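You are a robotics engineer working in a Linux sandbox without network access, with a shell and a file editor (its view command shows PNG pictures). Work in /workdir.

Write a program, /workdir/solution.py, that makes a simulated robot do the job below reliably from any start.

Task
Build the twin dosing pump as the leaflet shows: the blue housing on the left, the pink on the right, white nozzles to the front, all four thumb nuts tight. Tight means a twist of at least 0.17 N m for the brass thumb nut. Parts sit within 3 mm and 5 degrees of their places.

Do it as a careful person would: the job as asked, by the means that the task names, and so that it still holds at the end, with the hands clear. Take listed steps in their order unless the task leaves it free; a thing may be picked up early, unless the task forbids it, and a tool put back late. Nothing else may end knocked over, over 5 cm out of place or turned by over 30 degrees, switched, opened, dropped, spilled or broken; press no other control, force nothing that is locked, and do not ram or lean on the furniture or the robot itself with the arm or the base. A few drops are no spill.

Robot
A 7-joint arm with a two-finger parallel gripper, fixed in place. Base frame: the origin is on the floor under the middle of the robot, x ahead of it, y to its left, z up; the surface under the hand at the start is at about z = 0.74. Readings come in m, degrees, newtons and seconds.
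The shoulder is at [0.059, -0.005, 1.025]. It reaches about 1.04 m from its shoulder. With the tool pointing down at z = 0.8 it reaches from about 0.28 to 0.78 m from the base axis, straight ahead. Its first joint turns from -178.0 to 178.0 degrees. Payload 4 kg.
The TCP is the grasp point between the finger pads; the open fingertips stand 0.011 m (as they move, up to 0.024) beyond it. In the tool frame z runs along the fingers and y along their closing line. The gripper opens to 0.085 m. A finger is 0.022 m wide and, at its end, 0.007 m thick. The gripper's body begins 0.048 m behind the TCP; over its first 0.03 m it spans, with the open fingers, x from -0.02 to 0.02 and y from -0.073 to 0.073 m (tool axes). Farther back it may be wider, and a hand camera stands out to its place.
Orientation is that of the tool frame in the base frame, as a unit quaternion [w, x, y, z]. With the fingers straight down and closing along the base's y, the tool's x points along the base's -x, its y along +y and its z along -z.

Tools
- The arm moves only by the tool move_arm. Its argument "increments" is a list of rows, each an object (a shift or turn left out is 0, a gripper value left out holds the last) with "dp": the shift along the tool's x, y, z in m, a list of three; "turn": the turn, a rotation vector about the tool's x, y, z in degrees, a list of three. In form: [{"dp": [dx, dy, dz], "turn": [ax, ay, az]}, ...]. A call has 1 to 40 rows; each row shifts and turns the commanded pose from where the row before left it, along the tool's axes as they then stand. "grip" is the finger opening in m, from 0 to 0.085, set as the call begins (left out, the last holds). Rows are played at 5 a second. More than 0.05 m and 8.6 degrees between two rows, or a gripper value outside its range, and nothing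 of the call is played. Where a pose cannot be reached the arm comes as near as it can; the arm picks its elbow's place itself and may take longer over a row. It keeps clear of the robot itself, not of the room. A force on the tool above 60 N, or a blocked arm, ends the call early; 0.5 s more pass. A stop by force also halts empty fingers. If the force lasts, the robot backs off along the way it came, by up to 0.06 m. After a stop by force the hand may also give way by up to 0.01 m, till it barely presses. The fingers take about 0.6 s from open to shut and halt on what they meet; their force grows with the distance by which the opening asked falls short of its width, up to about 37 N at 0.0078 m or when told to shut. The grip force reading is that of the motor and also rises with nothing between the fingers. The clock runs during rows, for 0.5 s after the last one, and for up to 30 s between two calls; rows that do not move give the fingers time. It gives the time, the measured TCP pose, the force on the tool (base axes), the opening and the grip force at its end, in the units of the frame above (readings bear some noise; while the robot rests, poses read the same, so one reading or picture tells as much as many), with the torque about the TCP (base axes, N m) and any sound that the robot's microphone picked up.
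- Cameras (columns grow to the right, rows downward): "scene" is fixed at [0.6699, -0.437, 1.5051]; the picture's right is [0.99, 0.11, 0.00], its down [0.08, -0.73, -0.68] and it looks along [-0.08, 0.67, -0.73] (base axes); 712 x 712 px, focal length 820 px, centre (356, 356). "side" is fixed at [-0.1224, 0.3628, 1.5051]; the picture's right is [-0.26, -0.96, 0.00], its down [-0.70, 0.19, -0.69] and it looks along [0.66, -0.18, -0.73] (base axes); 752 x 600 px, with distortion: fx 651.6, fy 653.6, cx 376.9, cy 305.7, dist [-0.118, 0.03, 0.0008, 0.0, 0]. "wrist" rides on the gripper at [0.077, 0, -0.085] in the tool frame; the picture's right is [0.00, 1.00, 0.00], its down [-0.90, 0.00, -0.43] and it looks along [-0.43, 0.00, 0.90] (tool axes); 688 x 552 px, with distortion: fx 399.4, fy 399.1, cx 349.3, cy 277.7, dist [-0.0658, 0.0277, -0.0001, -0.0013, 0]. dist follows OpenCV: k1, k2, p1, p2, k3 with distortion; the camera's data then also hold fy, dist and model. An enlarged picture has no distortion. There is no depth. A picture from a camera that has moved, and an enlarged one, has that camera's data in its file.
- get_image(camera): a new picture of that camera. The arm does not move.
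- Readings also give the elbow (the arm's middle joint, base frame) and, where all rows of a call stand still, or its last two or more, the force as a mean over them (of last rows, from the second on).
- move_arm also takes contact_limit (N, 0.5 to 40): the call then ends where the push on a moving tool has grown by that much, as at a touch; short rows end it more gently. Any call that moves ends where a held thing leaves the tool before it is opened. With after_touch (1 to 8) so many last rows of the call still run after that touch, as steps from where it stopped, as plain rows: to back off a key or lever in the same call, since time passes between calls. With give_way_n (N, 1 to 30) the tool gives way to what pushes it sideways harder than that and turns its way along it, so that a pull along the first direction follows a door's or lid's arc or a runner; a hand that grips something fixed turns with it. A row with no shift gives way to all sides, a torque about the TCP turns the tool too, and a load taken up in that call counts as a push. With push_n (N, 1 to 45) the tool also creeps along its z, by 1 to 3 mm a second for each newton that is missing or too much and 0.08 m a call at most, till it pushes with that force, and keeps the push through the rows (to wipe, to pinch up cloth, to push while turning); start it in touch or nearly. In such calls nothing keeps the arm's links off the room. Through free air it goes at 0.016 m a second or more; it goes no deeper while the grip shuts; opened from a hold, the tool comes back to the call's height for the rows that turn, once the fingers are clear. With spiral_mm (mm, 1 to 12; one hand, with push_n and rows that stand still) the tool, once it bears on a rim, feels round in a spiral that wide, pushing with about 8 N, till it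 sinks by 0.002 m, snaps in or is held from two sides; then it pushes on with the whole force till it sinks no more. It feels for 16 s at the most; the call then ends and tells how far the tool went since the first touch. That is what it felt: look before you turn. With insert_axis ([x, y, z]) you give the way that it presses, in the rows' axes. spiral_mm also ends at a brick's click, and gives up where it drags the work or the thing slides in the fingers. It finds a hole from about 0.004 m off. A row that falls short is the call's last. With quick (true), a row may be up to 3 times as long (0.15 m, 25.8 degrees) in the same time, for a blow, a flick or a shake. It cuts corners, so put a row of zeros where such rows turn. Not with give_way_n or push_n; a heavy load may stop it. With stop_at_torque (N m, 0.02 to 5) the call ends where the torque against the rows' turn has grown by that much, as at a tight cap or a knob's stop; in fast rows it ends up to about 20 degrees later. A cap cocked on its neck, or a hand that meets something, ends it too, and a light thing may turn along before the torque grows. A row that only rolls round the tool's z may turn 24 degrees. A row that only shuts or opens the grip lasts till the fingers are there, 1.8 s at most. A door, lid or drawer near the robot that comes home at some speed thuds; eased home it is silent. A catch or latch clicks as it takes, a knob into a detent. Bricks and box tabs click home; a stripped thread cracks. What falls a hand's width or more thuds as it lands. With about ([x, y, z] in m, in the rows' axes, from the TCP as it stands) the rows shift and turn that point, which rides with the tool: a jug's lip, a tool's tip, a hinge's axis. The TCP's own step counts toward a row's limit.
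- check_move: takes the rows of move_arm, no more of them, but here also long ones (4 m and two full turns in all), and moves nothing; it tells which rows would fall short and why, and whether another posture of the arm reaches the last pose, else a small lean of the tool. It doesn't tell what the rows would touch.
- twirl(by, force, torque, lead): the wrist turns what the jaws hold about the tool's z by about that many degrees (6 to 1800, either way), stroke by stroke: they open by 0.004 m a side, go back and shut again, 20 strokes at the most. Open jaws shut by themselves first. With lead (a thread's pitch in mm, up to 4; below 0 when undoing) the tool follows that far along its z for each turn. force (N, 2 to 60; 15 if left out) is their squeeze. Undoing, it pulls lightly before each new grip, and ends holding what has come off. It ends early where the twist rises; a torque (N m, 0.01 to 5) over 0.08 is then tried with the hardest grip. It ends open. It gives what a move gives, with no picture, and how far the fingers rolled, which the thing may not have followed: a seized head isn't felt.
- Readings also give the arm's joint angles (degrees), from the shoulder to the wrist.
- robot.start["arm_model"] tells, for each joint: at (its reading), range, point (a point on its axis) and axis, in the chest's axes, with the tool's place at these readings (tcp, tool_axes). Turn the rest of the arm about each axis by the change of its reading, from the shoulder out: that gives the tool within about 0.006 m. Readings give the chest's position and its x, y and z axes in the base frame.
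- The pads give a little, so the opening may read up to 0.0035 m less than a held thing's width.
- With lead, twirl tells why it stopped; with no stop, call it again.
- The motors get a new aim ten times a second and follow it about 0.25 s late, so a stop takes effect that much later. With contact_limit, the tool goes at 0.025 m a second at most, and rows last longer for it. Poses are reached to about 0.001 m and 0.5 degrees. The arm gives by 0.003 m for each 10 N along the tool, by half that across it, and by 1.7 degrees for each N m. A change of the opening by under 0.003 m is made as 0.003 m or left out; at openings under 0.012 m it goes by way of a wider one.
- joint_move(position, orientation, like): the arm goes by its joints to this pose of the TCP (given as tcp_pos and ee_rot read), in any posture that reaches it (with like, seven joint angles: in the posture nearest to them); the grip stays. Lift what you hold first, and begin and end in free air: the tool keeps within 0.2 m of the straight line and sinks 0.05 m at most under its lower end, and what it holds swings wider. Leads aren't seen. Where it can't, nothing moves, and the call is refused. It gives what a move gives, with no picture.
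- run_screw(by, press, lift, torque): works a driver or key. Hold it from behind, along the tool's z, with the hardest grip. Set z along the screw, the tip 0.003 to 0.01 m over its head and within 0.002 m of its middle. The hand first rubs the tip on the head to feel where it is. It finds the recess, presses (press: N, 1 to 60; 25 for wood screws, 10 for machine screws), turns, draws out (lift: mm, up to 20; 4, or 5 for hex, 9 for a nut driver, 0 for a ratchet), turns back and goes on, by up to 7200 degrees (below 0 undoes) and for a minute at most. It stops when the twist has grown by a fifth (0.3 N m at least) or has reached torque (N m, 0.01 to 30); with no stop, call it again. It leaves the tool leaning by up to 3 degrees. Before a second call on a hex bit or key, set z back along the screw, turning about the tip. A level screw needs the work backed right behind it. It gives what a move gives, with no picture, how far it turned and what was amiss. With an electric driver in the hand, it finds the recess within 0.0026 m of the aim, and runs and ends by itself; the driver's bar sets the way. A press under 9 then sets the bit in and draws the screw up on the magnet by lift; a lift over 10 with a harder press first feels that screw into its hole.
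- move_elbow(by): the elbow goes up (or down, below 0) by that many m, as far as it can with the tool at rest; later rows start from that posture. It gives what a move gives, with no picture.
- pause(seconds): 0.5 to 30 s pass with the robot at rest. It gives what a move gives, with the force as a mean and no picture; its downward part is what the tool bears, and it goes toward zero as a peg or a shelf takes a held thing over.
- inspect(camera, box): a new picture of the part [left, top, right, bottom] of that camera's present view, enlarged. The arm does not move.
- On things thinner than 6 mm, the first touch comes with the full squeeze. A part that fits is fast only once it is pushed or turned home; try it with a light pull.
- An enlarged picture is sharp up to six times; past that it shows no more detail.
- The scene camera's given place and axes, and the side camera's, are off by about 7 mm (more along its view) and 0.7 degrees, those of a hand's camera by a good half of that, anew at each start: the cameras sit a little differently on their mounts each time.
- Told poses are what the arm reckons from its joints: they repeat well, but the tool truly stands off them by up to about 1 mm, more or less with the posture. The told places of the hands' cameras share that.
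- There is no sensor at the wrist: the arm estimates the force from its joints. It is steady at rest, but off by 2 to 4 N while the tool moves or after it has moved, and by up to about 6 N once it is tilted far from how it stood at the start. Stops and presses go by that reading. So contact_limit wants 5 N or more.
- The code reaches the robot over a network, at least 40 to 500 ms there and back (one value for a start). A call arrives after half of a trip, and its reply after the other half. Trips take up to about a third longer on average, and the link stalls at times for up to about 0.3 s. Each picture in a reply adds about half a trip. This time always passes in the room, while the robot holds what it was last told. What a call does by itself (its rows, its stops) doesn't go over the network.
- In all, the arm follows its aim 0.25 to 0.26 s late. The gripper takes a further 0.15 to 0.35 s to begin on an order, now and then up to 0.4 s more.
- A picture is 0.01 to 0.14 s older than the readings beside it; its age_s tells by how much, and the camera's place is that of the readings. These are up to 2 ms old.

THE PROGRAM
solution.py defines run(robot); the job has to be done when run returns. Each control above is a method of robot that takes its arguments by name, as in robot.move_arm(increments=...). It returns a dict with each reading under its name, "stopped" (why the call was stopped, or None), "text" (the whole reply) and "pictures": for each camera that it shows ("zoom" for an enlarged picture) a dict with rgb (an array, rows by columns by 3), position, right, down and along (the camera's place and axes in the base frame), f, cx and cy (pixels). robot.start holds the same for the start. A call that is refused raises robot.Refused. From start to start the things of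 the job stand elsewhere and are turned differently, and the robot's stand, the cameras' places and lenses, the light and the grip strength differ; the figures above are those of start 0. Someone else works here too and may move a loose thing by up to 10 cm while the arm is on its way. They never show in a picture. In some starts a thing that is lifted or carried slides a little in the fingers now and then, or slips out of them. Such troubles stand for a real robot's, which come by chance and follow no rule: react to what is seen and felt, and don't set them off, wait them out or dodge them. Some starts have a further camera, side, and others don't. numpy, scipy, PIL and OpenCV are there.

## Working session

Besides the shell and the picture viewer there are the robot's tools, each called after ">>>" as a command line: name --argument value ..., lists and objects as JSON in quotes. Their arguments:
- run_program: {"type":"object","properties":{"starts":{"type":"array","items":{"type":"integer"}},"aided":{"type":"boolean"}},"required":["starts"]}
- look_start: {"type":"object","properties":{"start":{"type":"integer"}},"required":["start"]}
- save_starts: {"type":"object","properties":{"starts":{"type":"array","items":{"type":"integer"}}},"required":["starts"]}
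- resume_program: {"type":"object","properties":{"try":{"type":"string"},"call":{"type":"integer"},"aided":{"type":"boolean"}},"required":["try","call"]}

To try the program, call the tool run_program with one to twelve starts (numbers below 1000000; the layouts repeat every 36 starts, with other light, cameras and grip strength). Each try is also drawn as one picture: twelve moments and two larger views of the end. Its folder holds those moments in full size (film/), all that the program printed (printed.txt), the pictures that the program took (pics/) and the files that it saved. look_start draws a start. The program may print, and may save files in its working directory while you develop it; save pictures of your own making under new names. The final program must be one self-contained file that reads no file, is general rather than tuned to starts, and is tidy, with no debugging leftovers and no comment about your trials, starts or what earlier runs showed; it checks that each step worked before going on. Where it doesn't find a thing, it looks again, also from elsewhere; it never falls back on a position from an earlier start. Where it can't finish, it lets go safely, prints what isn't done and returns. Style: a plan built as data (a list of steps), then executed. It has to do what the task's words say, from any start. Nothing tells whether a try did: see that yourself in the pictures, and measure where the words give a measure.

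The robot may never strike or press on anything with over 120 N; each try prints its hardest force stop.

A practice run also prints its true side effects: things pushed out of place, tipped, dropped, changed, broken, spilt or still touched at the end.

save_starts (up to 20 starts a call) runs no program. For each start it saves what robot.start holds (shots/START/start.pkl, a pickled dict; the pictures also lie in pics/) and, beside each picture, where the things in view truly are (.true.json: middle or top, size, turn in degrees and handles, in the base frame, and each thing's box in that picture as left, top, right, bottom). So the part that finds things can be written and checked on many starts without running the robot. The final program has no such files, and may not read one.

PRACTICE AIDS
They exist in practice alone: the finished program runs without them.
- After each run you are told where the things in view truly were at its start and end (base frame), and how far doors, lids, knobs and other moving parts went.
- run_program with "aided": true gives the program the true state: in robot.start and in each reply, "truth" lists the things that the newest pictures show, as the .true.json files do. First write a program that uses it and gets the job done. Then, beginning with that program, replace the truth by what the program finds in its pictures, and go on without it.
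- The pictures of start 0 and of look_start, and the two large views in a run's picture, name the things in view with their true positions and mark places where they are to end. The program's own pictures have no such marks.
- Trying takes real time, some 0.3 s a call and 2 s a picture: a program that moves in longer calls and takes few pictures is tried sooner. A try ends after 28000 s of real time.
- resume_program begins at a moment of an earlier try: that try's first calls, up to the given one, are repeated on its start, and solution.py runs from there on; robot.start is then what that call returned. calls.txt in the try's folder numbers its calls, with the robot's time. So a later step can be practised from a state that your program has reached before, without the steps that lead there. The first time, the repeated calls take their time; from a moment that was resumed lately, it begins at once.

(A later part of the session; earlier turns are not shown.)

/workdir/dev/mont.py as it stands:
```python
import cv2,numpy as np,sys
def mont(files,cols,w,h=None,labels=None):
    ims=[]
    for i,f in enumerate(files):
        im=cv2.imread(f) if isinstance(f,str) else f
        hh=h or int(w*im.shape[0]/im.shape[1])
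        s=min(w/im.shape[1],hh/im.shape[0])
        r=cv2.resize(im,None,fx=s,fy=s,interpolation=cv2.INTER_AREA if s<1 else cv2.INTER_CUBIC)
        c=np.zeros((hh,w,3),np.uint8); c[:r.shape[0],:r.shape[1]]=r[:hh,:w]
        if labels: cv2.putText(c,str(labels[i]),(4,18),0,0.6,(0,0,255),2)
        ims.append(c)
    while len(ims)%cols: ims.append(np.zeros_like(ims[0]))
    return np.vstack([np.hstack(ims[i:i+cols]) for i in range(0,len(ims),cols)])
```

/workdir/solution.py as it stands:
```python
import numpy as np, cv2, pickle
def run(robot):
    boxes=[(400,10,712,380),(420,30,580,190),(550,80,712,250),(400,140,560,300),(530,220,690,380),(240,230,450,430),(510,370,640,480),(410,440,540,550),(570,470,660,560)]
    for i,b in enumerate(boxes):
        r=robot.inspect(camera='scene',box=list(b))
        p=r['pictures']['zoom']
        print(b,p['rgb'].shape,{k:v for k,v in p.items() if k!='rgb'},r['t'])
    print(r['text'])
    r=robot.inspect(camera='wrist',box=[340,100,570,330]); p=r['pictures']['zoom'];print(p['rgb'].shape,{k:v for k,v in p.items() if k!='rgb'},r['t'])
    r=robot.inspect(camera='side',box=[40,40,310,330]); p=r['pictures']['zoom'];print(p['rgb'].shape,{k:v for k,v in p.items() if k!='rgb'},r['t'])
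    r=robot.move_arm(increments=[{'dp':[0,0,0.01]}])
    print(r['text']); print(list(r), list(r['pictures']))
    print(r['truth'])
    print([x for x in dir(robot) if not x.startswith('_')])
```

>>> run_program --starts '[0]' --aided true

```text
start 0: the program crashed; ended at 1 s after 1 calls; force stops 0; side effects: none; picture: runs/004_start0/film.png
truly, at the start (base frame, m): pump drive middle [0.572, 0.247, 0.796], turned -135.0 degrees; rotor middle [0.414, 0.315, 0.759], turned -45.0 degrees; roller middle [0.277, 0.316, 0.748], turned 174.0 degrees; roller middle [0.27, 0.44, 0.752], turned -44.0 degrees; roller middle [0.45, 0.413, 0.752], turned -30.0 degrees; roller middle [0.33, 0.546, 0.748], turned -117.0 degrees; roller cage middle [0.474, 0.375, 0.751], turned -45.0 degrees; blue pump housing middle [0.515, 0.451, 0.775], turned -45.0 degrees; rotor middle [0.701, 0.023, 0.759], turned -41.0 degrees; roller middle [0.851, 0.064, 0.752], turned 50.0 degrees; roller middle [0.839, 0.002, 0.752], turned 137.0 degrees; roller middle [0.663, -0.066, 0.748], turned 108.0 degrees; roller middle [0.748, -0.011, 0.752], turned 23.0 degrees; roller cage middle [0.757, 0.087, 0.751], turned -41.0 degrees; pink pump housing middle [0.831, 0.134, 0.775], turned -41.0 degrees; brass thumb nut middle [0.407, 0.477, 0.75], turned -45.0 degrees
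truly, at the end (base frame, m): pump drive middle [0.572, 0.247, 0.796], turned -135.0 degrees; rotor middle [0.414, 0.315, 0.759], turned -45.0 degrees; roller middle [0.277, 0.316, 0.748], turned 174.0 degrees; roller middle [0.27, 0.44, 0.752], turned -44.0 degrees; roller middle [0.45, 0.413, 0.752], turned -30.0 degrees; roller middle [0.33, 0.546, 0.748], turned -117.0 degrees; roller cage middle [0.474, 0.375, 0.751], turned -45.0 degrees; blue pump housing middle [0.515, 0.451, 0.775], turned -45.0 degrees; rotor middle [0.701, 0.023, 0.759], turned -41.0 degrees; roller middle [0.851, 0.064, 0.752], turned 50.0 degrees; roller middle [0.839, 0.002, 0.752], turned 137.0 degrees; roller middle [0.663, -0.066, 0.748], turned 108.0 degrees; roller middle [0.748, -0.011, 0.752], turned 23.0 degrees; roller cage middle [0.757, 0.087, 0.751], turned -41.0 degrees; pink pump housing middle [0.831, 0.134, 0.775], turned -41.0 degrees; brass thumb nut middle [0.407, 0.477, 0.75], turned -45.0 degrees
Traceback (most recent call last):
  File "solution.py", line 7, in run
    print(b,p['rgb'].shape,{k:v for k,v in p.items() if k!='rgb'},r['t'])
                                                                  ~^^^^^
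KeyError: 't'
```

```bash
cd /workdir; sed -i "s/,r\['t'\])/,list(r))/" solution.py; cat runs/004_start0/calls.txt; ls runs/004_start0 runs/004_start0/*
```

```text
1 0.2 s inspect
runs/004_start0/calls.txt
runs/004_start0/film.png
runs/004_start0/printed.txt
runs/004_start0/solution.py

runs/004_start0:
calls.txt
film
film.png
pics
printed.txt
solution.py

runs/004_start0/film:
00_0s.png
01_0s.png
02_0s.png
03_0s.png
04_0s.png
05_0s.png
06_1s.png
07_1s.png
08_1s.png
09_1s.png
10_1s.png
11_1s.png

runs/004_start0/pics:
000_scene.json
000_scene.png
000_side.json
000_side.png
000_wrist.json
000_wrist.png
001_zoom.json
001_zoom.png
```

>>> run_program --starts '[0]' --aided true

```text
start 0: the program ran to its end; ended at 7 s after 12 calls; force stops 0; side effects: none; picture: runs/005_start0/film.png
truly, at the start (base frame, m): pump drive middle [0.572, 0.247, 0.796], turned -135.0 degrees; rotor middle [0.414, 0.315, 0.759], turned -45.0 degrees; roller middle [0.277, 0.316, 0.748], turned 174.0 degrees; roller middle [0.27, 0.44, 0.752], turned -44.0 degrees; roller middle [0.45, 0.413, 0.752], turned -30.0 degrees; roller middle [0.33, 0.546, 0.748], turned -117.0 degrees; roller cage middle [0.474, 0.375, 0.751], turned -45.0 degrees; blue pump housing middle [0.515, 0.451, 0.775], turned -45.0 degrees; rotor middle [0.701, 0.023, 0.759], turned -41.0 degrees; roller middle [0.851, 0.064, 0.752], turned 50.0 degrees; roller middle [0.839, 0.002, 0.752], turned 137.0 degrees; roller middle [0.663, -0.066, 0.748], turned 108.0 degrees; roller middle [0.748, -0.011, 0.752], turned 23.0 degrees; roller cage middle [0.757, 0.087, 0.751], turned -41.0 degrees; pink pump housing middle [0.831, 0.134, 0.775], turned -41.0 degrees; brass thumb nut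 middle [0.407, 0.477, 0.75], turned -45.0 degrees
truly, at the end (base frame, m): pump drive middle [0.572, 0.247, 0.796], turned -135.0 degrees; rotor middle [0.414, 0.315, 0.759], turned -45.0 degrees; roller middle [0.277, 0.316, 0.748], turned 174.0 degrees; roller middle [0.27, 0.44, 0.752], turned -44.0 degrees; roller middle [0.45, 0.413, 0.752], turned -30.0 degrees; roller middle [0.33, 0.546, 0.748], turned -117.0 degrees; roller cage middle [0.474, 0.375, 0.751], turned -45.0 degrees; blue pump housing middle [0.515, 0.451, 0.775], turned -45.0 degrees; rotor middle [0.701, 0.023, 0.759], turned -41.0 degrees; roller middle [0.851, 0.064, 0.752], turned 50.0 degrees; roller middle [0.839, 0.002, 0.752], turned 137.0 degrees; roller middle [0.663, -0.066, 0.748], turned 108.0 degrees; roller middle [0.748, -0.011, 0.752], turned 23.0 degrees; roller cage middle [0.757, 0.087, 0.751], turned -41.0 degrees; pink pump housing middle [0.831, 0.134, 0.775], turned -41.0 degrees; brass thumb nut middle [0.407, 0.477, 0.75], turned -45.0 degrees
['stopped', 'text', 't', 'tcp_pos', 'ee_rot', 'force', 'wrist_torque', 'grip_width', 'finger_force', 'joint angles', 'elbow', "joints allow a turn about the tool's z of", 'chest position', 'chest axes', 'truth', 'pictures'] []
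[{'name': 'pump drive', 'centre': [0.572, 0.247, 0.796], 'size': [0.225, 0.105, 0.112], 'yaw': -135.0, 'tilt': 0, 'foot_top_z': [0.74, 0.852]}, {'name': 'rotor', 'centre': [0.414, 0.315, 0.759], 'size': [0.05, 0.05, 0.031], 'yaw': -45.0, 'tilt': 0, 'foot_top_z': [0.744, 0.775]}, {'name': 'roller', 'centre': [0.277, 0.316, 0.748], 'size': [0.014, 0.014, 0.016], 'yaw': 174.0, 'tilt': 0, 'foot_top_z': [0.74, 0.756]}, {'name': 'roller', 'centre': [0.27, 0.44, 0.752], 'size': [0.014, 0.014, 0.016], 'yaw': -44.0, 'tilt': 0, 'foot_top_z': [0.744, 0.76]}, {'name': 'roller', 'centre': [0.45, 0.413, 0.752], 'size': [0.014, 0.014, 0.016], 'yaw': -30.0, 'tilt': 0, 'foot_top_z': [0.744, 0.76]}, {'name': 'roller', 'centre': [0.33, 0.546, 0.748], 'size': [0.014, 0.014, 0.016], 'yaw': -117.0, 'tilt': 0, 'foot_top_z': [0.74, 0.756]}, {'name': 'roller cage', 'centre': [0.474, 0.375, 0.751], 'size': [0.048, 0.048, 0.015], 'yaw': -45.0, 'tilt': 0, 'foot_top_z': [0.744, 0.759]}, {'name': 'blue pump housing', 'centre': [0.515, 0.451, 0.775], 'size': [0.074, 0.083, 0.062], 'yaw': -45.0, 'tilt': 0, 'foot_top_z': [0.744, 0.806]}, {'name': 'rotor', 'centre': [0.701, 0.023, 0.759], 'size': [0.05, 0.05, 0.031], 'yaw': -41.0, 'tilt': 0, 'foot_top_z': [0.744, 0.775]}, {'name': 'roller', 'centre': [0.851, 0.064, 0.752], 'size': [0.014, 0.014, 0.016], 'yaw': 50.0, 'tilt': 0, 'foot_top_z': [0.744, 0.76]}, {'name': 'roller', 'centre': [0.839, 0.002, 0.752], 'size': [0.014, 0.014, 0.016], 'yaw': 137.0, 'tilt': 0, 'foot_top_z': [0.744, 0.76]}, {'name': 'roller', 'centre': [0.663, -0.066, 0.748], 'size': [0.014, 0.014, 0.016], 'yaw': 108.0, 'tilt': 0, 'foot_top_z': [0.74, 0.756]}, {'name': 'roller', 'centre': [0.748, -0.011, 0.752], 'size': [0.014, 0.014, 0.016], 'yaw': 23.0, 'tilt': 0, 'foot_top_z': [0.744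, 0.76]}, {'name': 'roller cage', 'centre': [0.757, 0.087, 0.751], 'size': [0.048, 0.048, 0.015], 'yaw': -41.0, 'tilt': 0, 'foot_top_z': [0.744, 0.759]}, {'name': 'pink pump housing', 'centre': [0.831, 0.134, 0.775], 'size': [0.074, 0.083, 0.062], 'yaw': -41.0, 'tilt': 0, 'foot_top_z': [0.744, 0.806]}, {'name': 'brass thumb nut', 'centre': [0.407, 0.477, 0.75], 'size': [0.025, 0.025, 0.013], 'yaw': -45.0, 'tilt': 0, 'foot_top_z': [0.744, 0.757]}]
['Refused', 'start']
```

```bash
cd /workdir; cut -c1-400 runs/005_start0/printed.txt | head -40; cat runs/005_start0/calls.txt; ls runs/005_start0/pics; cd dev; python3 -c "
from mont import *
cv2.imwrite('m1.png',mont([f'../runs/005_start0/pics/{s:03d}_zoom.png' for s in (2,3,4,5)],2,800,800))
cv2.imwrite('m2.png',mont([f'../runs/005_start0/pics/{s:03d}_zoom.png' for s in (6,7,8,9,10,11)],3,640,640))
"
```

```text
(400, 10, 712, 380) (712, 712, 3) {'position': array([ 0.6699, -0.437 ,  1.5051]), 'right': array([0.9936, 0.1132, 0.    ]), 'down': array([ 0.0831, -0.7293, -0.6792]), 'along': array([-0.0769,  0.6748, -0.734 ]), 'f': 1578.5, 'cx': 26.9, 'cy': 665.8, 'age_s': 0.017} ['stopped', 'text', '1.92 times; it has an f, cx and cy of its own', 'truth', 'pictures']
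(420, 30, 580, 190) (712, 712, 3) {'position': array([ 0.6699, -0.437 ,  1.5051]), 'right': array([0.9936, 0.1132, 0.    ]), 'down': array([ 0.0831, -0.7293, -0.6792]), 'along': array([-0.0769,  0.6748, -0.734 ]), 'f': 3650.2, 'cx': -284.8, 'cy': 1450.7, 'age_s': 0.017} ['stopped', 'text', '4.45 times; it has an f, cx and cy of its own', 'truth', 'pictures']
(550, 80, 712, 250) (712, 712, 3) {'position': array([ 0.6699, -0.437 ,  1.5051]), 'right': array([0.9936, 0.1132, 0.    ]), 'down': array([ 0.0831, -0.7293, -0.6792]), 'along': array([-0.0769,  0.6748, -0.734 ]), 'f': 3435.5, 'cx': -779.0, 'cy': 1156.0, 'age_s': 0.016} ['stopped', 'text', '4.19 times; it has an f, cx and cy of its own', 'truth', 'pictures']
(400, 140, 560, 300) (712, 712, 3) {'position': array([ 0.6699, -0.437 ,  1.5051]), 'right': array([0.9936, 0.1132, 0.    ]), 'down': array([ 0.0831, -0.7293, -0.6792]), 'along': array([-0.0769,  0.6748, -0.734 ]), 'f': 3650.2, 'cx': -195.8, 'cy': 961.2, 'age_s': 0.016} ['stopped', 'text', '4.45 times; it has an f, cx and cy of its own', 'truth', 'pictures']
(530, 220, 690, 380) (712, 712, 3) {'position': array([ 0.6699, -0.437 ,  1.5051]), 'right': array([0.9936, 0.1132, 0.    ]), 'down': array([ 0.0831, -0.7293, -0.6792]), 'along': array([-0.0769,  0.6748, -0.734 ]), 'f': 3650.2, 'cx': -774.3, 'cy': 605.2, 'age_s': 0.045} ['stopped', 'text', '4.45 times; it has an f, cx and cy of its own', 'truth', 'pictures']
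(240, 230, 450, 430) (712, 712, 3) {'position': array([ 0.6699, -0.437 ,  1.5051]), 'right': array([0.9936, 0.1132, 0.    ]), 'down': array([ 0.0831, -0.7293, -0.6792]), 'along': array([-0.0769,  0.6748, -0.734 ]), 'f': 2781.1, 'cx': 393.3, 'cy': 444.2, 'age_s': 0.042} ['stopped', 'text', '3.39 times; it has an f, cx and cy of its own', 'truth', 'pictures']
(510, 370, 640, 480) (712, 712, 3) {'position': array([ 0.6699, -0.437 ,  1.5051]), 'right': array([0.9936, 0.1132, 0.    ]), 'down': array([ 0.0831, -0.7293, -0.6792]), 'along': array([-0.0769,  0.6748, -0.734 ]), 'f': 4492.6, 'cx': -843.4, 'cy': -21.9, 'age_s': 0.041} ['stopped', 'text', '5.48 times; it has an f, cx and cy of its own', 'truth', 'pictures']
(410, 440, 540, 550) (712, 712, 3) {'position': array([ 0.6699, -0.437 ,  1.5051]), 'right': array([0.9936, 0.1132, 0.    ]), 'down': array([ 0.0831, -0.7293, -0.6792]), 'along': array([-0.0769,  0.6748, -0.734 ]), 'f': 4492.6, 'cx': -295.8, 'cy': -405.3, 'age_s': 0.038} ['stopped', 'text', '5.48 times; it has an f, cx and cy of its own', 'truth', 'pictures']
(570, 470, 660, 560) (712, 712, 3) {'position': array([ 0.6699, -0.437 ,  1.5051]), 'right': array([0.9936, 0.1132, 0.    ]), 'down': array([ 0.0831, -0.7293, -0.6792]), 'along': array([-0.0769,  0.6748, -0.734 ]), 'f': 6489.3, 'cx': -1693.0, 'cy': -901.9, 'age_s': 0.044} ['stopped', 'text', '7.91 times; it has an f, cx and cy of its own', 'truth', 'pictures']
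7.91 times; it has an f, cx and cy of its own
(548, 688, 3) {'position': array([0.4483, 0.1406, 1.165 ]), 'right': array([0.0011, 1.    , 0.001 ]), 'down': array([ 0.9031, -0.0014,  0.4295]), 'along': array([ 4.295e-01,  4.000e-04, -9.031e-01]), 'f': 925.5, 'cx': 91.2, 'cy': 424.0, 'age_s': 0.033} ['stopped', 'text', '2.32 times; it has an f, cx and cy of its own', 'truth', 'pictures']
(599, 752, 3) {'position': array([-0.1224,  0.3628,  1.5051]), 'right': array([-0.2642, -0.9645,  0.    ]), 'down': array([-0.7013,  0.1921, -0.6865]), 'along': array([ 0.6621, -0.1813, -0.7271]), 'f': 1283.6, 'cx': 791.3, 'cy': 550.0, 'age_s': 0.022} ['stopped', 'text', '1.97 times; it has an f, cx and cy of its own', 'truth', 'pictures']
t: 6.7
tcp_pos: [0.5251, 0.1398, 1.0694]
ee_rot: [0.0, 0.0, 1.0, 0.0]
force: [1.6, 0.9, 2.0]
wrist_torque: [0.03, 0.24, 0.12]
grip_width: 0.0852
finger_force: 0.0
joint angles: [-8.3, 30.4, -44.8, 70.0, 20.9, 87.6, 146.8]
elbow: [0.2658, -0.038, 1.3899]
joints allow a turn about the tool's z of: [350.0, -60.0]
chest position: [-0.0, 0.0001, 1.0248]
chest axes: [[1.0, 0.0, 0.0], [0.0, 1.0, 0.0], [0.0, 0.0, 1.0]]
['stopped', 'text', 't', 'tcp_pos', 'ee_rot', 'force', 'wrist_torque', 'grip_width', 'finger_force', 'joint angles', 'elbow', "joints allow a turn about the tool's z of", 'chest position', 'chest axes', 'truth', 'pictures'] []
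[{'name': 'pump drive', 'centre': [0.572, 0.247, 0.796], 'size': [0.225, 0.105, 0.112], 'yaw': -135.0, 'tilt': 0, 'foot_top_z': [0.74, 0.852]}, {'name': 'rotor', 'centre': [0.414, 0.315, 0.759], 'size': [0.05, 0.05, 0.031], 'yaw': -45.0, 'tilt': 0, 'foot_top_z': [0.744, 0.775]}, {'name': 'roller', 'centre': [0.277, 0.316, 0.748], 'size': [0.014, 0.014, 0.016], 'yaw': 174.0, 'tilt': 0, 'foot_top_z'
['Refused', 'start']
1 0.2 s inspect
2 0.7 s inspect
3 1.2 s inspect
4 1.7 s inspect
5 2.3 s inspect
6 2.9 s inspect
7 3.4 s inspect
8 3.9 s inspect
9 4.4 s inspect
10 5.0 s inspect
11 5.5 s inspect
12 6.7 s move_arm
000_scene.json
000_scene.png
000_side.json
000_side.png
000_wrist.json
000_wrist.png
001_zoom.json
001_zoom.png
002_zoom.json
002_zoom.png
003_zoom.json
003_zoom.png
004_zoom.json
004_zoom.png
005_zoom.json
005_zoom.png
006_zoom.json
006_zoom.png
007_zoom.json
007_zoom.png
008_zoom.json
008_zoom.png
009_zoom.json
009_zoom.png
010_zoom.json
010_zoom.png
011_zoom.json
011_zoom.png
```

View /workdir/dev/m1.png

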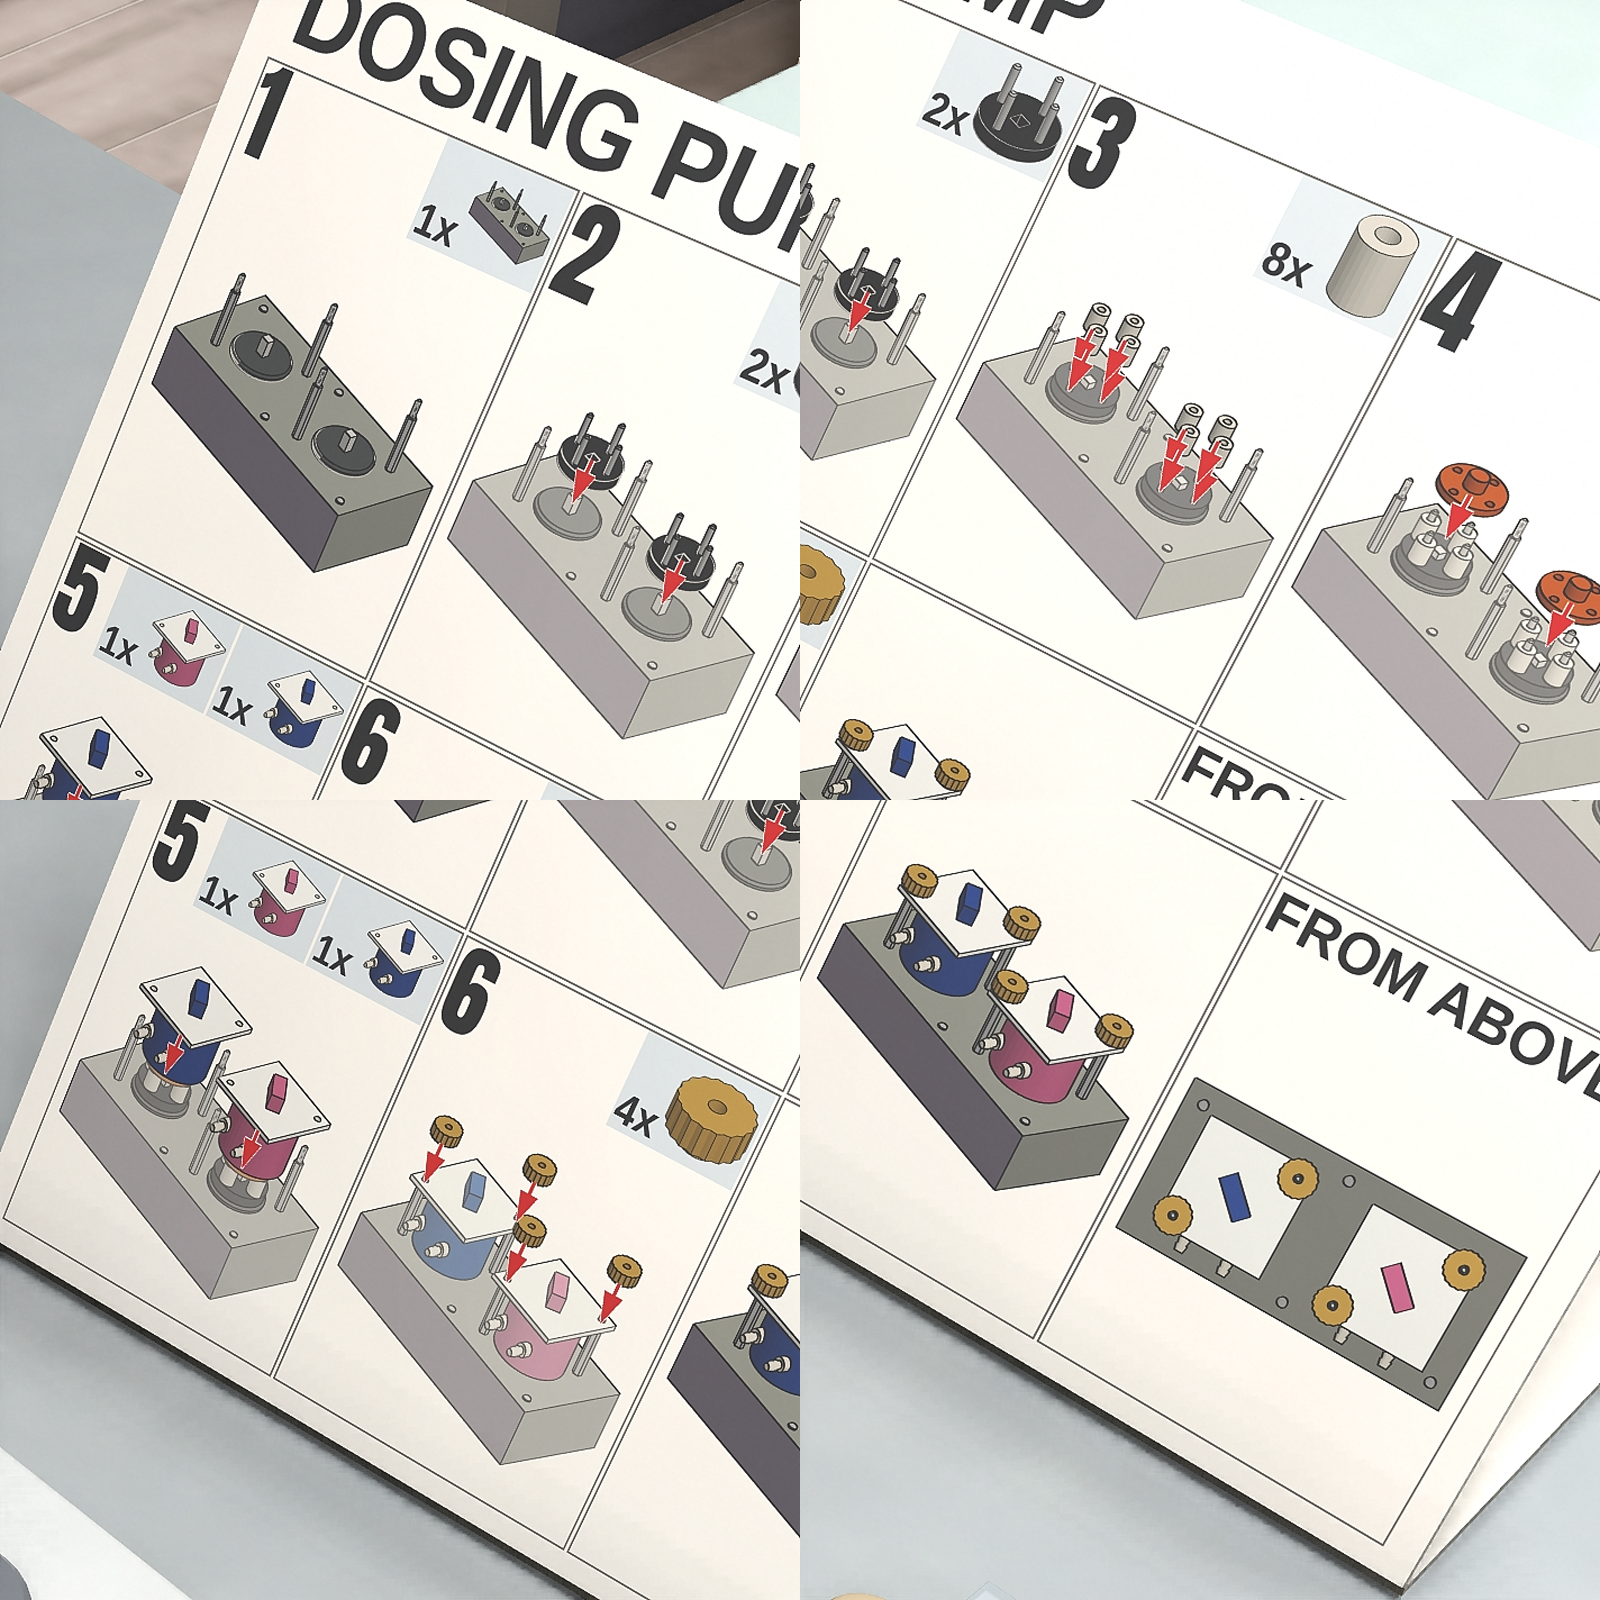

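View /workdir/dev/m2.png

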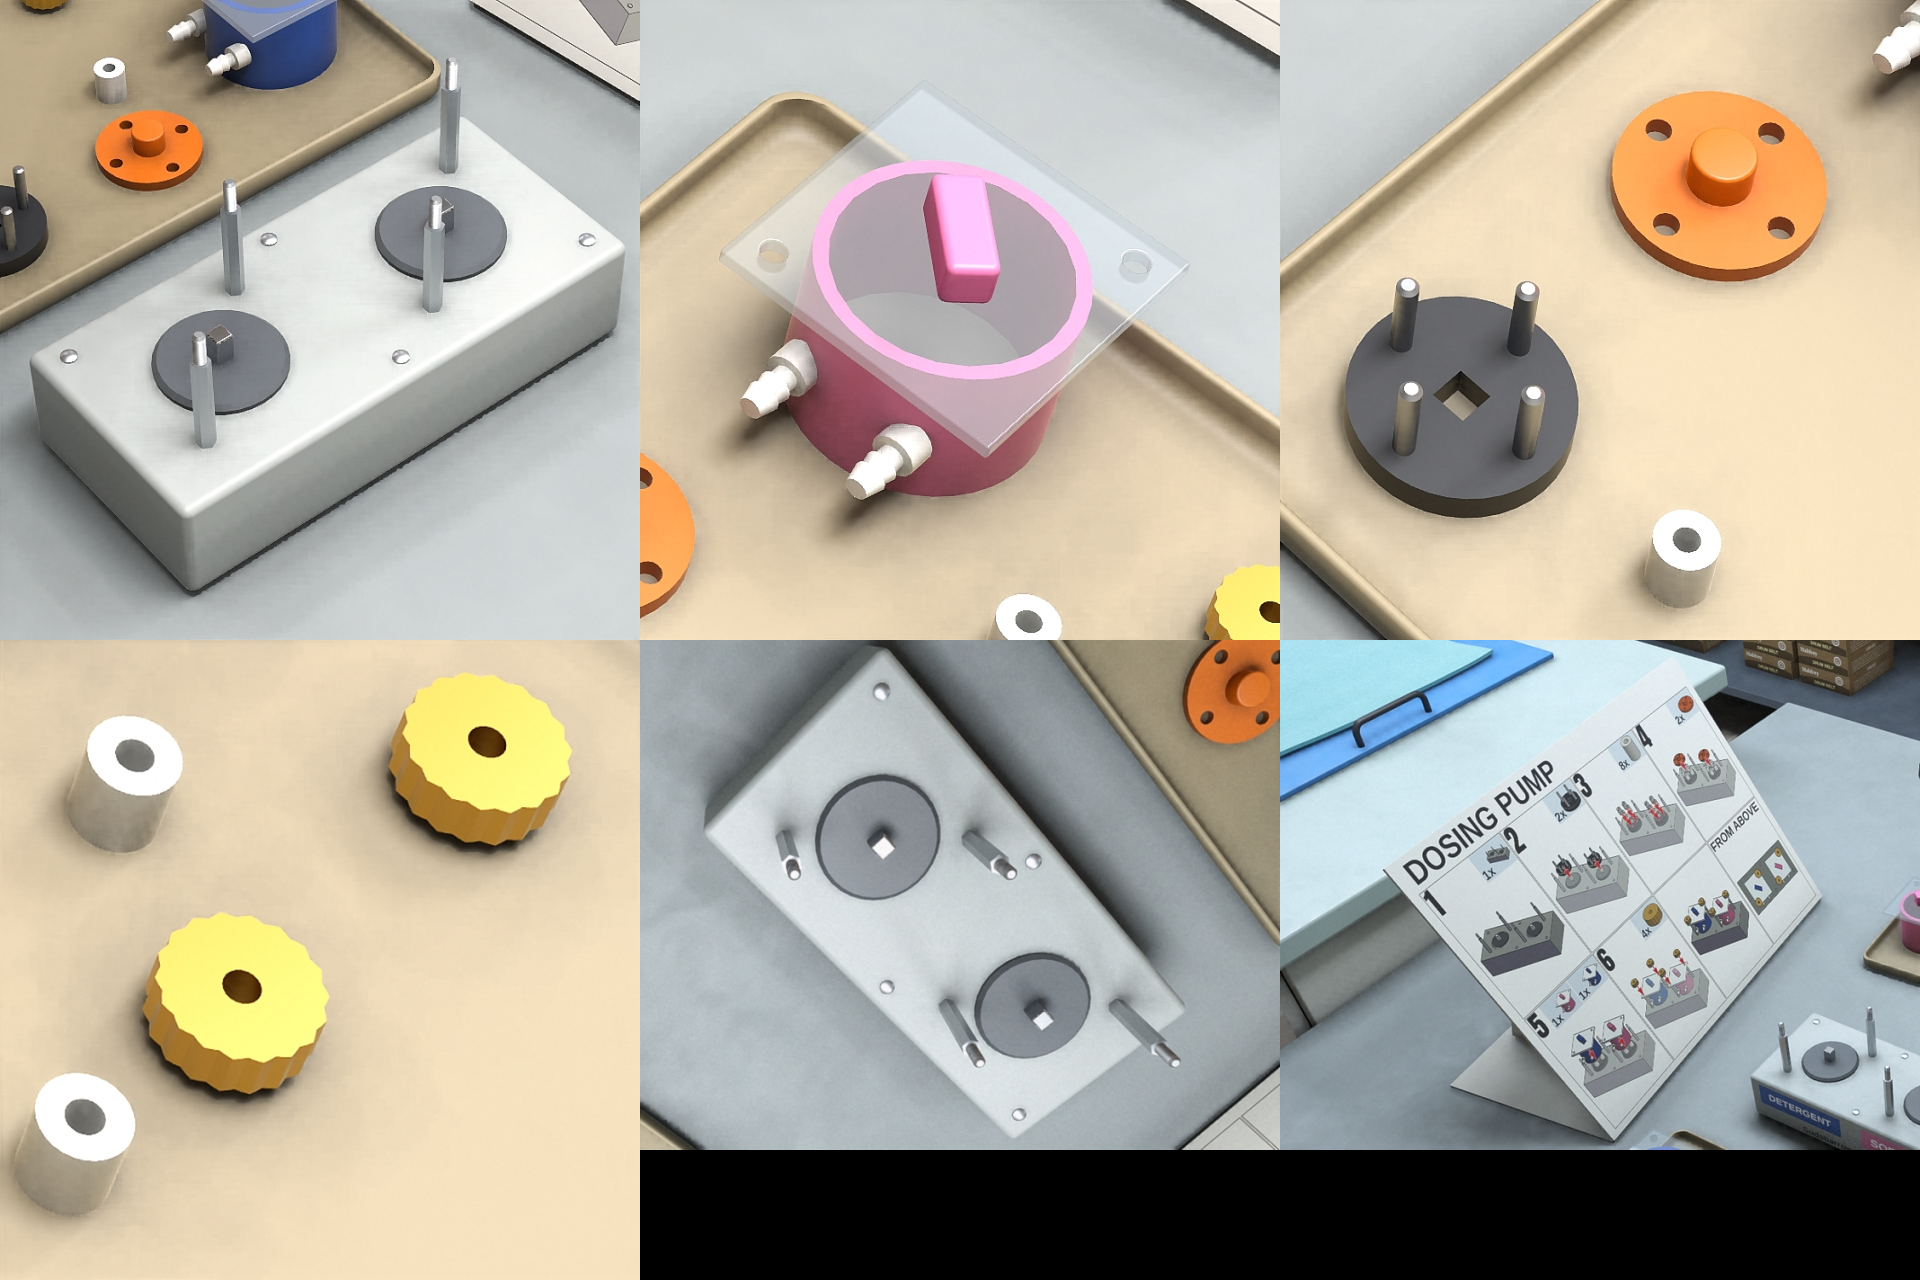

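```bash
cd /workdir; cat > dev/summ2.py <<'E'
import json,glob,pickle,numpy as np,cv2,os
from scipy.spatial.transform import Rotation as Ro
np.set_printoptions(precision=3,suppress=True,linewidth=200)
for s in range(36):
    th={}
    for f in glob.glob(f'shots/{s}/pics/*.true.json'):
        for t in json.load(open(f))['things']:
            th[(t['name'],tuple(t['centre']))]=t
    d=pickle.load(open(f'shots/{s}/start.pkl','rb'))
    q=d['ee_rot'];R=Ro.from_quat([*q[1:],q[0]]).as_matrix()
    w=d['pictures']['wrist']
    sh=np.array([0.06,0])
    out={}
    for k,t in th.items():
        n=k[0].split()[-1]
        out.setdefault(n,[]).append(np.hypot(*(np.array(t['centre'][:2])-sh)))
    print(s,R.T@(w['position']-d['tcp_pos']),R.T@w['along'],w['f'],w['rgb'].shape[:2],' '.join('%s %.2f-%.2f'%(n[:3]+n[-1],min(v),max(v)) for n,v in sorted(out.items())), 'far',sum(x>0.715 for v in out.values() for x in v))
print(d['arm_model'])
E
python3 dev/summ2.py
```

```text
0 [ 0.077  0.001 -0.085] [-0.429  0.     0.903] 399.4 (552, 688) cage 0.56-0.70 drie 0.57-0.57 houg 0.64-0.78 nutt 0.59-0.59 rolr 0.38-0.79 rotr 0.47-0.64 far 3
1 [ 0.078  0.    -0.085] [-0.43   0.     0.903] 399.4 (552, 688) cage 0.50-0.56 drie 0.42-0.42 houg 0.59-0.65 nutt 0.65-0.65 rolr 0.36-0.76 rotr 0.42-0.49 far 1
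2 [ 0.078  0.    -0.085] [-0.429 -0.001  0.903] 399.4 (552, 688) cage 0.51-0.64 drie 0.45-0.45 houg 0.60-0.72 nutt 0.54-0.54 rolr 0.34-0.84 rotr 0.43-0.58 far 3
3 [ 0.076 -0.001 -0.085] [-0.43  -0.001  0.903] 399.4 (552, 688) cage 0.57-0.64 drie 0.47-0.47 houg 0.66-0.72 nutt 0.63-0.63 rolr 0.42-0.66 rotr 0.49-0.56 far 1
4 [ 0.078  0.    -0.085] [-0.429 -0.001  0.903] 399.4 (552, 688) cage 0.52-0.67 drie 0.55-0.55 houg 0.61-0.76 nutt 0.57-0.57 rolr 0.48-0.87 rotr 0.44-0.60 far 2
5 [ 0.076  0.    -0.085] [-0.429 -0.     0.903] 399.4 (552, 688) cage 0.44-0.57 drie 0.45-0.45 houg 0.53-0.66 nutt 0.49-0.49 rolr 0.30-0.74 rotr 0.36-0.51 far 1
6 [ 0.076 -0.    -0.085] [-0.429  0.001  0.903] 399.4 (552, 688) cage 0.55-0.65 drie 0.49-0.49 houg 0.63-0.73 nutt 0.60-0.60 rolr 0.54-0.77 rotr 0.46-0.58 far 3
7 [ 0.077  0.001 -0.085] [-0.428 -0.002  0.904] 399.4 (552, 688) cage 0.56-0.64 drie 0.53-0.53 houg 0.64-0.72 nutt 0.63-0.63 rolr 0.39-0.78 rotr 0.47-0.59 far 3
8 [ 0.076 -0.    -0.085] [-0.429 -0.001  0.903] 399.4 (552, 688) cage 0.45-0.65 drie 0.43-0.43 houg 0.52-0.73 nutt 0.47-0.47 rolr 0.26-0.81 rotr 0.36-0.58 far 2
9 [ 0.078 -0.001 -0.085] [-0.431 -0.     0.902] 399.4 (552, 688) cage 0.45-0.64 drie 0.47-0.47 houg 0.53-0.72 nutt 0.47-0.47 rolr 0.28-0.78 rotr 0.37-0.59 far 3
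10 [ 0.076 -0.001 -0.085] [-0.43  -0.002  0.903] 399.4 (552, 688) cage 0.39-0.57 drie 0.39-0.39 houg 0.47-0.65 nutt 0.45-0.45 rolr 0.34-0.78 rotr 0.31-0.52 far 1
11 [ 0.076  0.    -0.085] [-0.43  -0.     0.903] 399.4 (552, 688) cage 0.40-0.61 drie 0.45-0.45 houg 0.48-0.68 nutt 0.40-0.40 rolr 0.29-0.71 rotr 0.31-0.56 far 0
12 [ 0.076  0.001 -0.085] [-0.429 -0.001  0.903] 399.4 (552, 688) cage 0.44-0.57 drie 0.43-0.43 houg 0.52-0.64 nutt 0.49-0.49 rolr 0.44-0.62 rotr 0.35-0.51 far 0
13 [ 0.078 -0.001 -0.085] [-0.429 -0.     0.903] 399.4 (552, 688) cage 0.57-0.62 drie 0.47-0.47 houg 0.66-0.71 nutt 0.63-0.63 rolr 0.44-0.75 rotr 0.49-0.55 far 1
14 [ 0.077 -0.001 -0.085] [-0.43   0.     0.903] 399.4 (552, 688) cage 0.44-0.61 drie 0.45-0.45 houg 0.52-0.69 nutt 0.48-0.48 rolr 0.26-0.80 rotr 0.36-0.55 far 1
15 [ 0.078  0.    -0.084] [-0.429  0.     0.903] 399.4 (552, 688) cage 0.52-0.58 drie 0.47-0.47 houg 0.61-0.67 nutt 0.59-0.59 rolr 0.38-0.65 rotr 0.44-0.51 far 0
16 [ 0.077  0.    -0.084] [-0.43  -0.     0.903] 399.4 (552, 688) cage 0.44-0.57 drie 0.42-0.42 houg 0.53-0.65 nutt 0.49-0.49 rolr 0.42-0.76 rotr 0.36-0.51 far 1
17 [ 0.076  0.001 -0.085] [-0.431  0.     0.902] 399.4 (552, 688) cage 0.45-0.54 drie 0.39-0.39 houg 0.53-0.63 nutt 0.51-0.51 rolr 0.32-0.64 rotr 0.36-0.47 far 0
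18 [ 0.076  0.001 -0.085] [-0.431 -0.002  0.902] 399.4 (552, 688) cage 0.40-0.50 drie 0.37-0.37 houg 0.48-0.59 nutt 0.49-0.49 rolr 0.36-0.55 rotr 0.32-0.44 far 0
19 [ 0.078  0.    -0.085] [-0.428 -0.     0.904] 399.4 (552, 688) cage 0.52-0.57 drie 0.49-0.49 houg 0.60-0.65 nutt 0.65-0.65 rolr 0.44-0.69 rotr 0.43-0.50 far 0
20 [ 0.077  0.001 -0.085] [-0.43  -0.001  0.903] 399.4 (552, 688) cage 0.39-0.57 drie 0.41-0.41 houg 0.47-0.65 nutt 0.43-0.43 rolr 0.23-0.78 rotr 0.31-0.52 far 1
21 [ 0.076 -0.001 -0.085] [-0.431  0.001  0.903] 399.4 (552, 688) cage 0.46-0.68 drie 0.48-0.48 houg 0.53-0.76 nutt 0.47-0.47 rolr 0.30-0.80 rotr 0.37-0.63 far 3
22 [ 0.076 -0.001 -0.085] [-0.429 -0.001  0.903] 399.4 (552, 688) cage 0.56-0.72 drie 0.57-0.57 houg 0.64-0.80 nutt 0.59-0.59 rolr 0.39-0.81 rotr 0.47-0.65 far 4
23 [ 0.076 -0.    -0.085] [-0.429  0.     0.903] 399.4 (552, 688) cage 0.45-0.56 drie 0.36-0.36 houg 0.54-0.64 nutt 0.50-0.50 rolr 0.32-0.73 rotr 0.37-0.49 far 1
24 [ 0.076 -0.001 -0.085] [-0.433 -0.     0.902] 399.4 (552, 688) cage 0.44-0.57 drie 0.44-0.44 houg 0.53-0.66 nutt 0.48-0.48 rolr 0.28-0.65 rotr 0.36-0.51 far 0
25 [ 0.076 -0.001 -0.085] [-0.431 -0.001  0.902] 399.4 (552, 688) cage 0.44-0.60 drie 0.48-0.48 houg 0.52-0.68 nutt 0.48-0.48 rolr 0.27-0.77 rotr 0.36-0.55 far 2
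26 [ 0.076  0.    -0.085] [-0.432 -0.001  0.902] 399.4 (552, 688) cage 0.61-0.70 drie 0.59-0.59 houg 0.70-0.79 nutt 0.66-0.66 rolr 0.49-0.78 rotr 0.53-0.63 far 2
27 [ 0.076  0.001 -0.085] [-0.43  -0.001  0.903] 399.4 (552, 688) cage 0.39-0.57 drie 0.40-0.40 houg 0.47-0.65 nutt 0.41-0.41 rolr 0.25-0.68 rotr 0.31-0.52 far 0
28 [ 0.076  0.001 -0.085] [-0.431  0.001  0.902] 399.4 (552, 688) cage 0.40-0.50 drie 0.32-0.32 houg 0.48-0.59 nutt 0.46-0.46 rolr 0.24-0.63 rotr 0.32-0.44 far 0
29 [ 0.076  0.001 -0.085] [-0.431  0.     0.902] 399.4 (552, 688) cage 0.50-0.66 drie 0.50-0.50 houg 0.59-0.74 nutt 0.53-0.53 rolr 0.42-0.79 rotr 0.42-0.60 far 3
30 [ 0.076  0.    -0.085] [-0.43  -0.003  0.903] 399.4 (552, 688) cage 0.41-0.63 drie 0.44-0.44 houg 0.48-0.70 nutt 0.40-0.40 rolr 0.23-0.71 rotr 0.33-0.59 far 0
31 [ 0.076  0.001 -0.084] [-0.43   0.001  0.903] 399.4 (552, 688) cage 0.38-0.58 drie 0.40-0.40 houg 0.46-0.65 nutt 0.41-0.41 rolr 0.21-0.69 rotr 0.30-0.53 far 0
32 [ 0.076 -0.    -0.085] [-0.432 -0.     0.902] 399.4 (552, 688) cage 0.57-0.61 drie 0.57-0.57 houg 0.66-0.70 nutt 0.63-0.63 rolr 0.41-0.77 rotr 0.49-0.54 far 2
33 [ 0.078 -0.    -0.085] [-0.432 -0.     0.902] 399.4 (552, 688) cage 0.61-0.72 drie 0.63-0.63 houg 0.69-0.80 nutt 0.65-0.65 rolr 0.45-0.76 rotr 0.52-0.64 far 5
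34 [ 0.078  0.001 -0.085] [-0.431  0.001  0.902] 399.4 (552, 688) cage 0.40-0.61 drie 0.43-0.43 houg 0.48-0.69 nutt 0.42-0.42 rolr 0.24-0.78 rotr 0.31-0.56 far 1
35 [ 0.077  0.001 -0.085] [-0.431  0.     0.902] 399.4 (552, 688) cage 0.50-0.63 drie 0.49-0.49 houg 0.59-0.71 nutt 0.56-0.56 rolr 0.50-0.76 rotr 0.42-0.57 far 1
{'at': [-23.18, 24.37, -61.9, 90.14, 21.77, 78.61, 139.05], 'range': [[-175.0, 175.0], [-126.0, 126.0], [-175.0, 175.0], [2.0, 145.0], [-175.0, 175.0], [-117.0, 117.0], [-175.0, 175.0]], 'point': [[0.06, 0.0, -0.1284], [0.0579, -0.0049, 0.0], [0.1352, -0.045, 0.1916], [0.2115, -0.0744, 0.3856], [0.3623, 0.0643, 0.3469], [0.4406, 0.1325, 0.3261], [0.4406, 0.1328, 0.1586]], 'axis': [[0.0, 0.0, 1.0], [0.3936, 0.9193, 0.0], [-0.3793, 0.1624, -0.9109], [-0.5533, 0.7492, 0.364], [-0.7406, -0.6425, 0.1966], [-0.6552, 0.7554, 0.0004], [-0.0003, -0.0009, 1.0]], 'slides': [False, False, False, False, False, False, False], 'tcp': [0.4406, 0.1329, 0.0166], 'tool_axes': [[-1.0, 0.0003, -0.0003], [0.0003, 1.0, 0.0009], [0.0003, 0.0009, -1.0]]}
```

```bash
cd /workdir
cat > dev/base.py <<'E'
import numpy as np, cv2, pickle, time
from scipy.spatial.transform import Rotation as Ro, Slerp
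np.set_printoptions(precision=4,suppress=True,linewidth=200)
def rz(d): return Ro.from_euler('z',d,degrees=True).as_matrix()
def ry(d): return Ro.from_euler('y',d,degrees=True).as_matrix()
def rx(d): return Ro.from_euler('x',d,degrees=True).as_matrix()
def down(yaw,tilt=0):
    "tool x points at azimuth yaw; tilt>0 tips fingers toward tool x"
    return rz(yaw)@np.diag([1.,-1,-1])@ry(tilt)
def quatR(q): return Ro.from_quat([*q[1:],q[0]]).as_matrix()
def Rquat(R):
    q=Ro.from_matrix(R).as_quat(); return [float(q[3]),*map(float,q[:3])]
class Arm:
    def __init__(s,robot):
        s.r=robot; s.take(robot.start); s.log=[]
    def take(s,r):
        s.last=r; s.p=np.array(r['tcp_pos']); s.R=quatR(r['ee_rot']); s.q=np.array(r['joint angles']); return r
    def rows(s,p,R,step=0.04,ang=8):
        rv=Ro.from_matrix(s.R.T@R).as_rotvec(degrees=True)
        n=int(max(1,np.ceil(np.linalg.norm(p-s.p)/step),np.ceil(np.linalg.norm(rv)/ang)))
        out=[];Rc=s.R
        for i in range(n):
            out.append({'dp':(Rc.T@(p-s.p)/n).tolist(),'turn':(rv/n).tolist()})
            Rc=Rc@Ro.from_rotvec(rv/n,degrees=True).as_matrix()
        return out
    def go(s,p,R=None,step=0.04,**kw):
        p=np.array(p,float);R=s.R if R is None else R
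        r=s.take(s.r.move_arm(increments=s.rows(p,R,step),**kw))
        print('go',p,'err mm',(s.p-p)*1e3,'rot',Ro.from_matrix(s.R@R.T).as_rotvec(degrees=True).round(2),'q',s.q,'F',r['force'],'w',r['grip_width'],r['finger_force'],r['stopped'],'t',r['t'])
        return r
    def jm(s,p,R,like=None):
        kw={'like':like} if like is not None else {}
        r=s.take(s.r.joint_move(position=list(map(float,p)),orientation=Rquat(R),**kw))
        print('jm',p,'err mm',(s.p-p)*1e3,'rot',Ro.from_matrix(s.R@R.T).as_rotvec(degrees=True).round(2),'q',s.q,r['stopped'],'t',r['t'])
        return r
    def pic(s,box=None,cam='wrist',tag=None):
        t=time.time()
        if box is None: r=s.r.get_image(camera=cam); p=r['pictures'][cam]
        else: r=s.r.inspect(camera=cam,box=[float(b) for b in box]); p=r['pictures']['zoom']
        s.log.append(dict(pic=p,p=s.p,R=s.R,q=s.q,w=s.last['grip_width'],tag=tag,cam=cam,box=box))
        return p
    def save(s): pickle.dump(s.log,open('log.pkl','wb'))
def project(c,X):
    d=np.asarray(X)-c['position']; z=d@c['along']; x=d@c['right']/z; y=d@c['down']/z
    if 'dist' in c:
        k1,k2,p1,p2,k3=c['dist']; r2=x*x+y*y; k=1+r2*(k1+r2*(k2+r2*k3))
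        x,y=x*k+2*p1*x*y+p2*(r2+2*x*x),y*k+p1*(r2+2*y*y)+2*p2*x*y
    return np.stack([c['cx']+c['f']*x,c['cy']+c.get('fy',c['f'])*y],-1)
E
cat > dev/e1.py <<'E'
def run(robot):
    a=Arm(robot)
    T=robot.start['truth']
    dr=[t for t in T if t['name']=='pump drive'][0]
    c=np.array(dr['centre']); az=np.degrees(np.arctan2(c[1],c[0]-0.06))
    a.jm([c[0],c[1],1.0],down(az),like=[az,20,0,90,0,70,0])
    print(a.last['text'])
    for yaw,z,tilt,off in [(0,.98,0,0),(0,.92,0,0),(60,.92,0,0),(120,.92,0,0),(160,.92,0,0),(60,.92,20,0),(-60,.92,0,0),(-120,.92,0,0),(-160,.92,0,0),(-60,.92,25,0),(0,.92,25,0),(0,.92,-15,0)]:
        R=down(az+yaw,tilt)
        a.go([c[0],c[1],z],R)
        a.go([c[0],c[1],z],R)
        p=a.pic()
        print('cam in tool',a.R.T@(p['position']-a.p),a.R.T@p['along'],a.R.T@p['right'])
        for sx in (-1,1):
            X=c+rz(dr['yaw'])@[sx*0.055,0,0.01]
            u=project(p,X); h=90
            u=np.clip(u,[h,h*.8],[688-h,552-h*.8])
            a.pic([u[0]-h,u[1]-h*.8,u[0]+h,u[1]+h*.8])
    R=down(az)
    for d in [0,0.001,0.002,0.0025,0.002,0.0015,0.001,0]:
        a.go([c[0]+d,c[1],.95],R)
    for w in (0.05,0.025,0.014,0.0):
        a.go([c[0]-.1,c[1],.95],R,grip=w)
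        a.go([c[0]-.1,c[1],.95],R)
        a.pic()
    a.save()
E
cat dev/base.py dev/e1.py > solution.py
```

```text
(no output)
```

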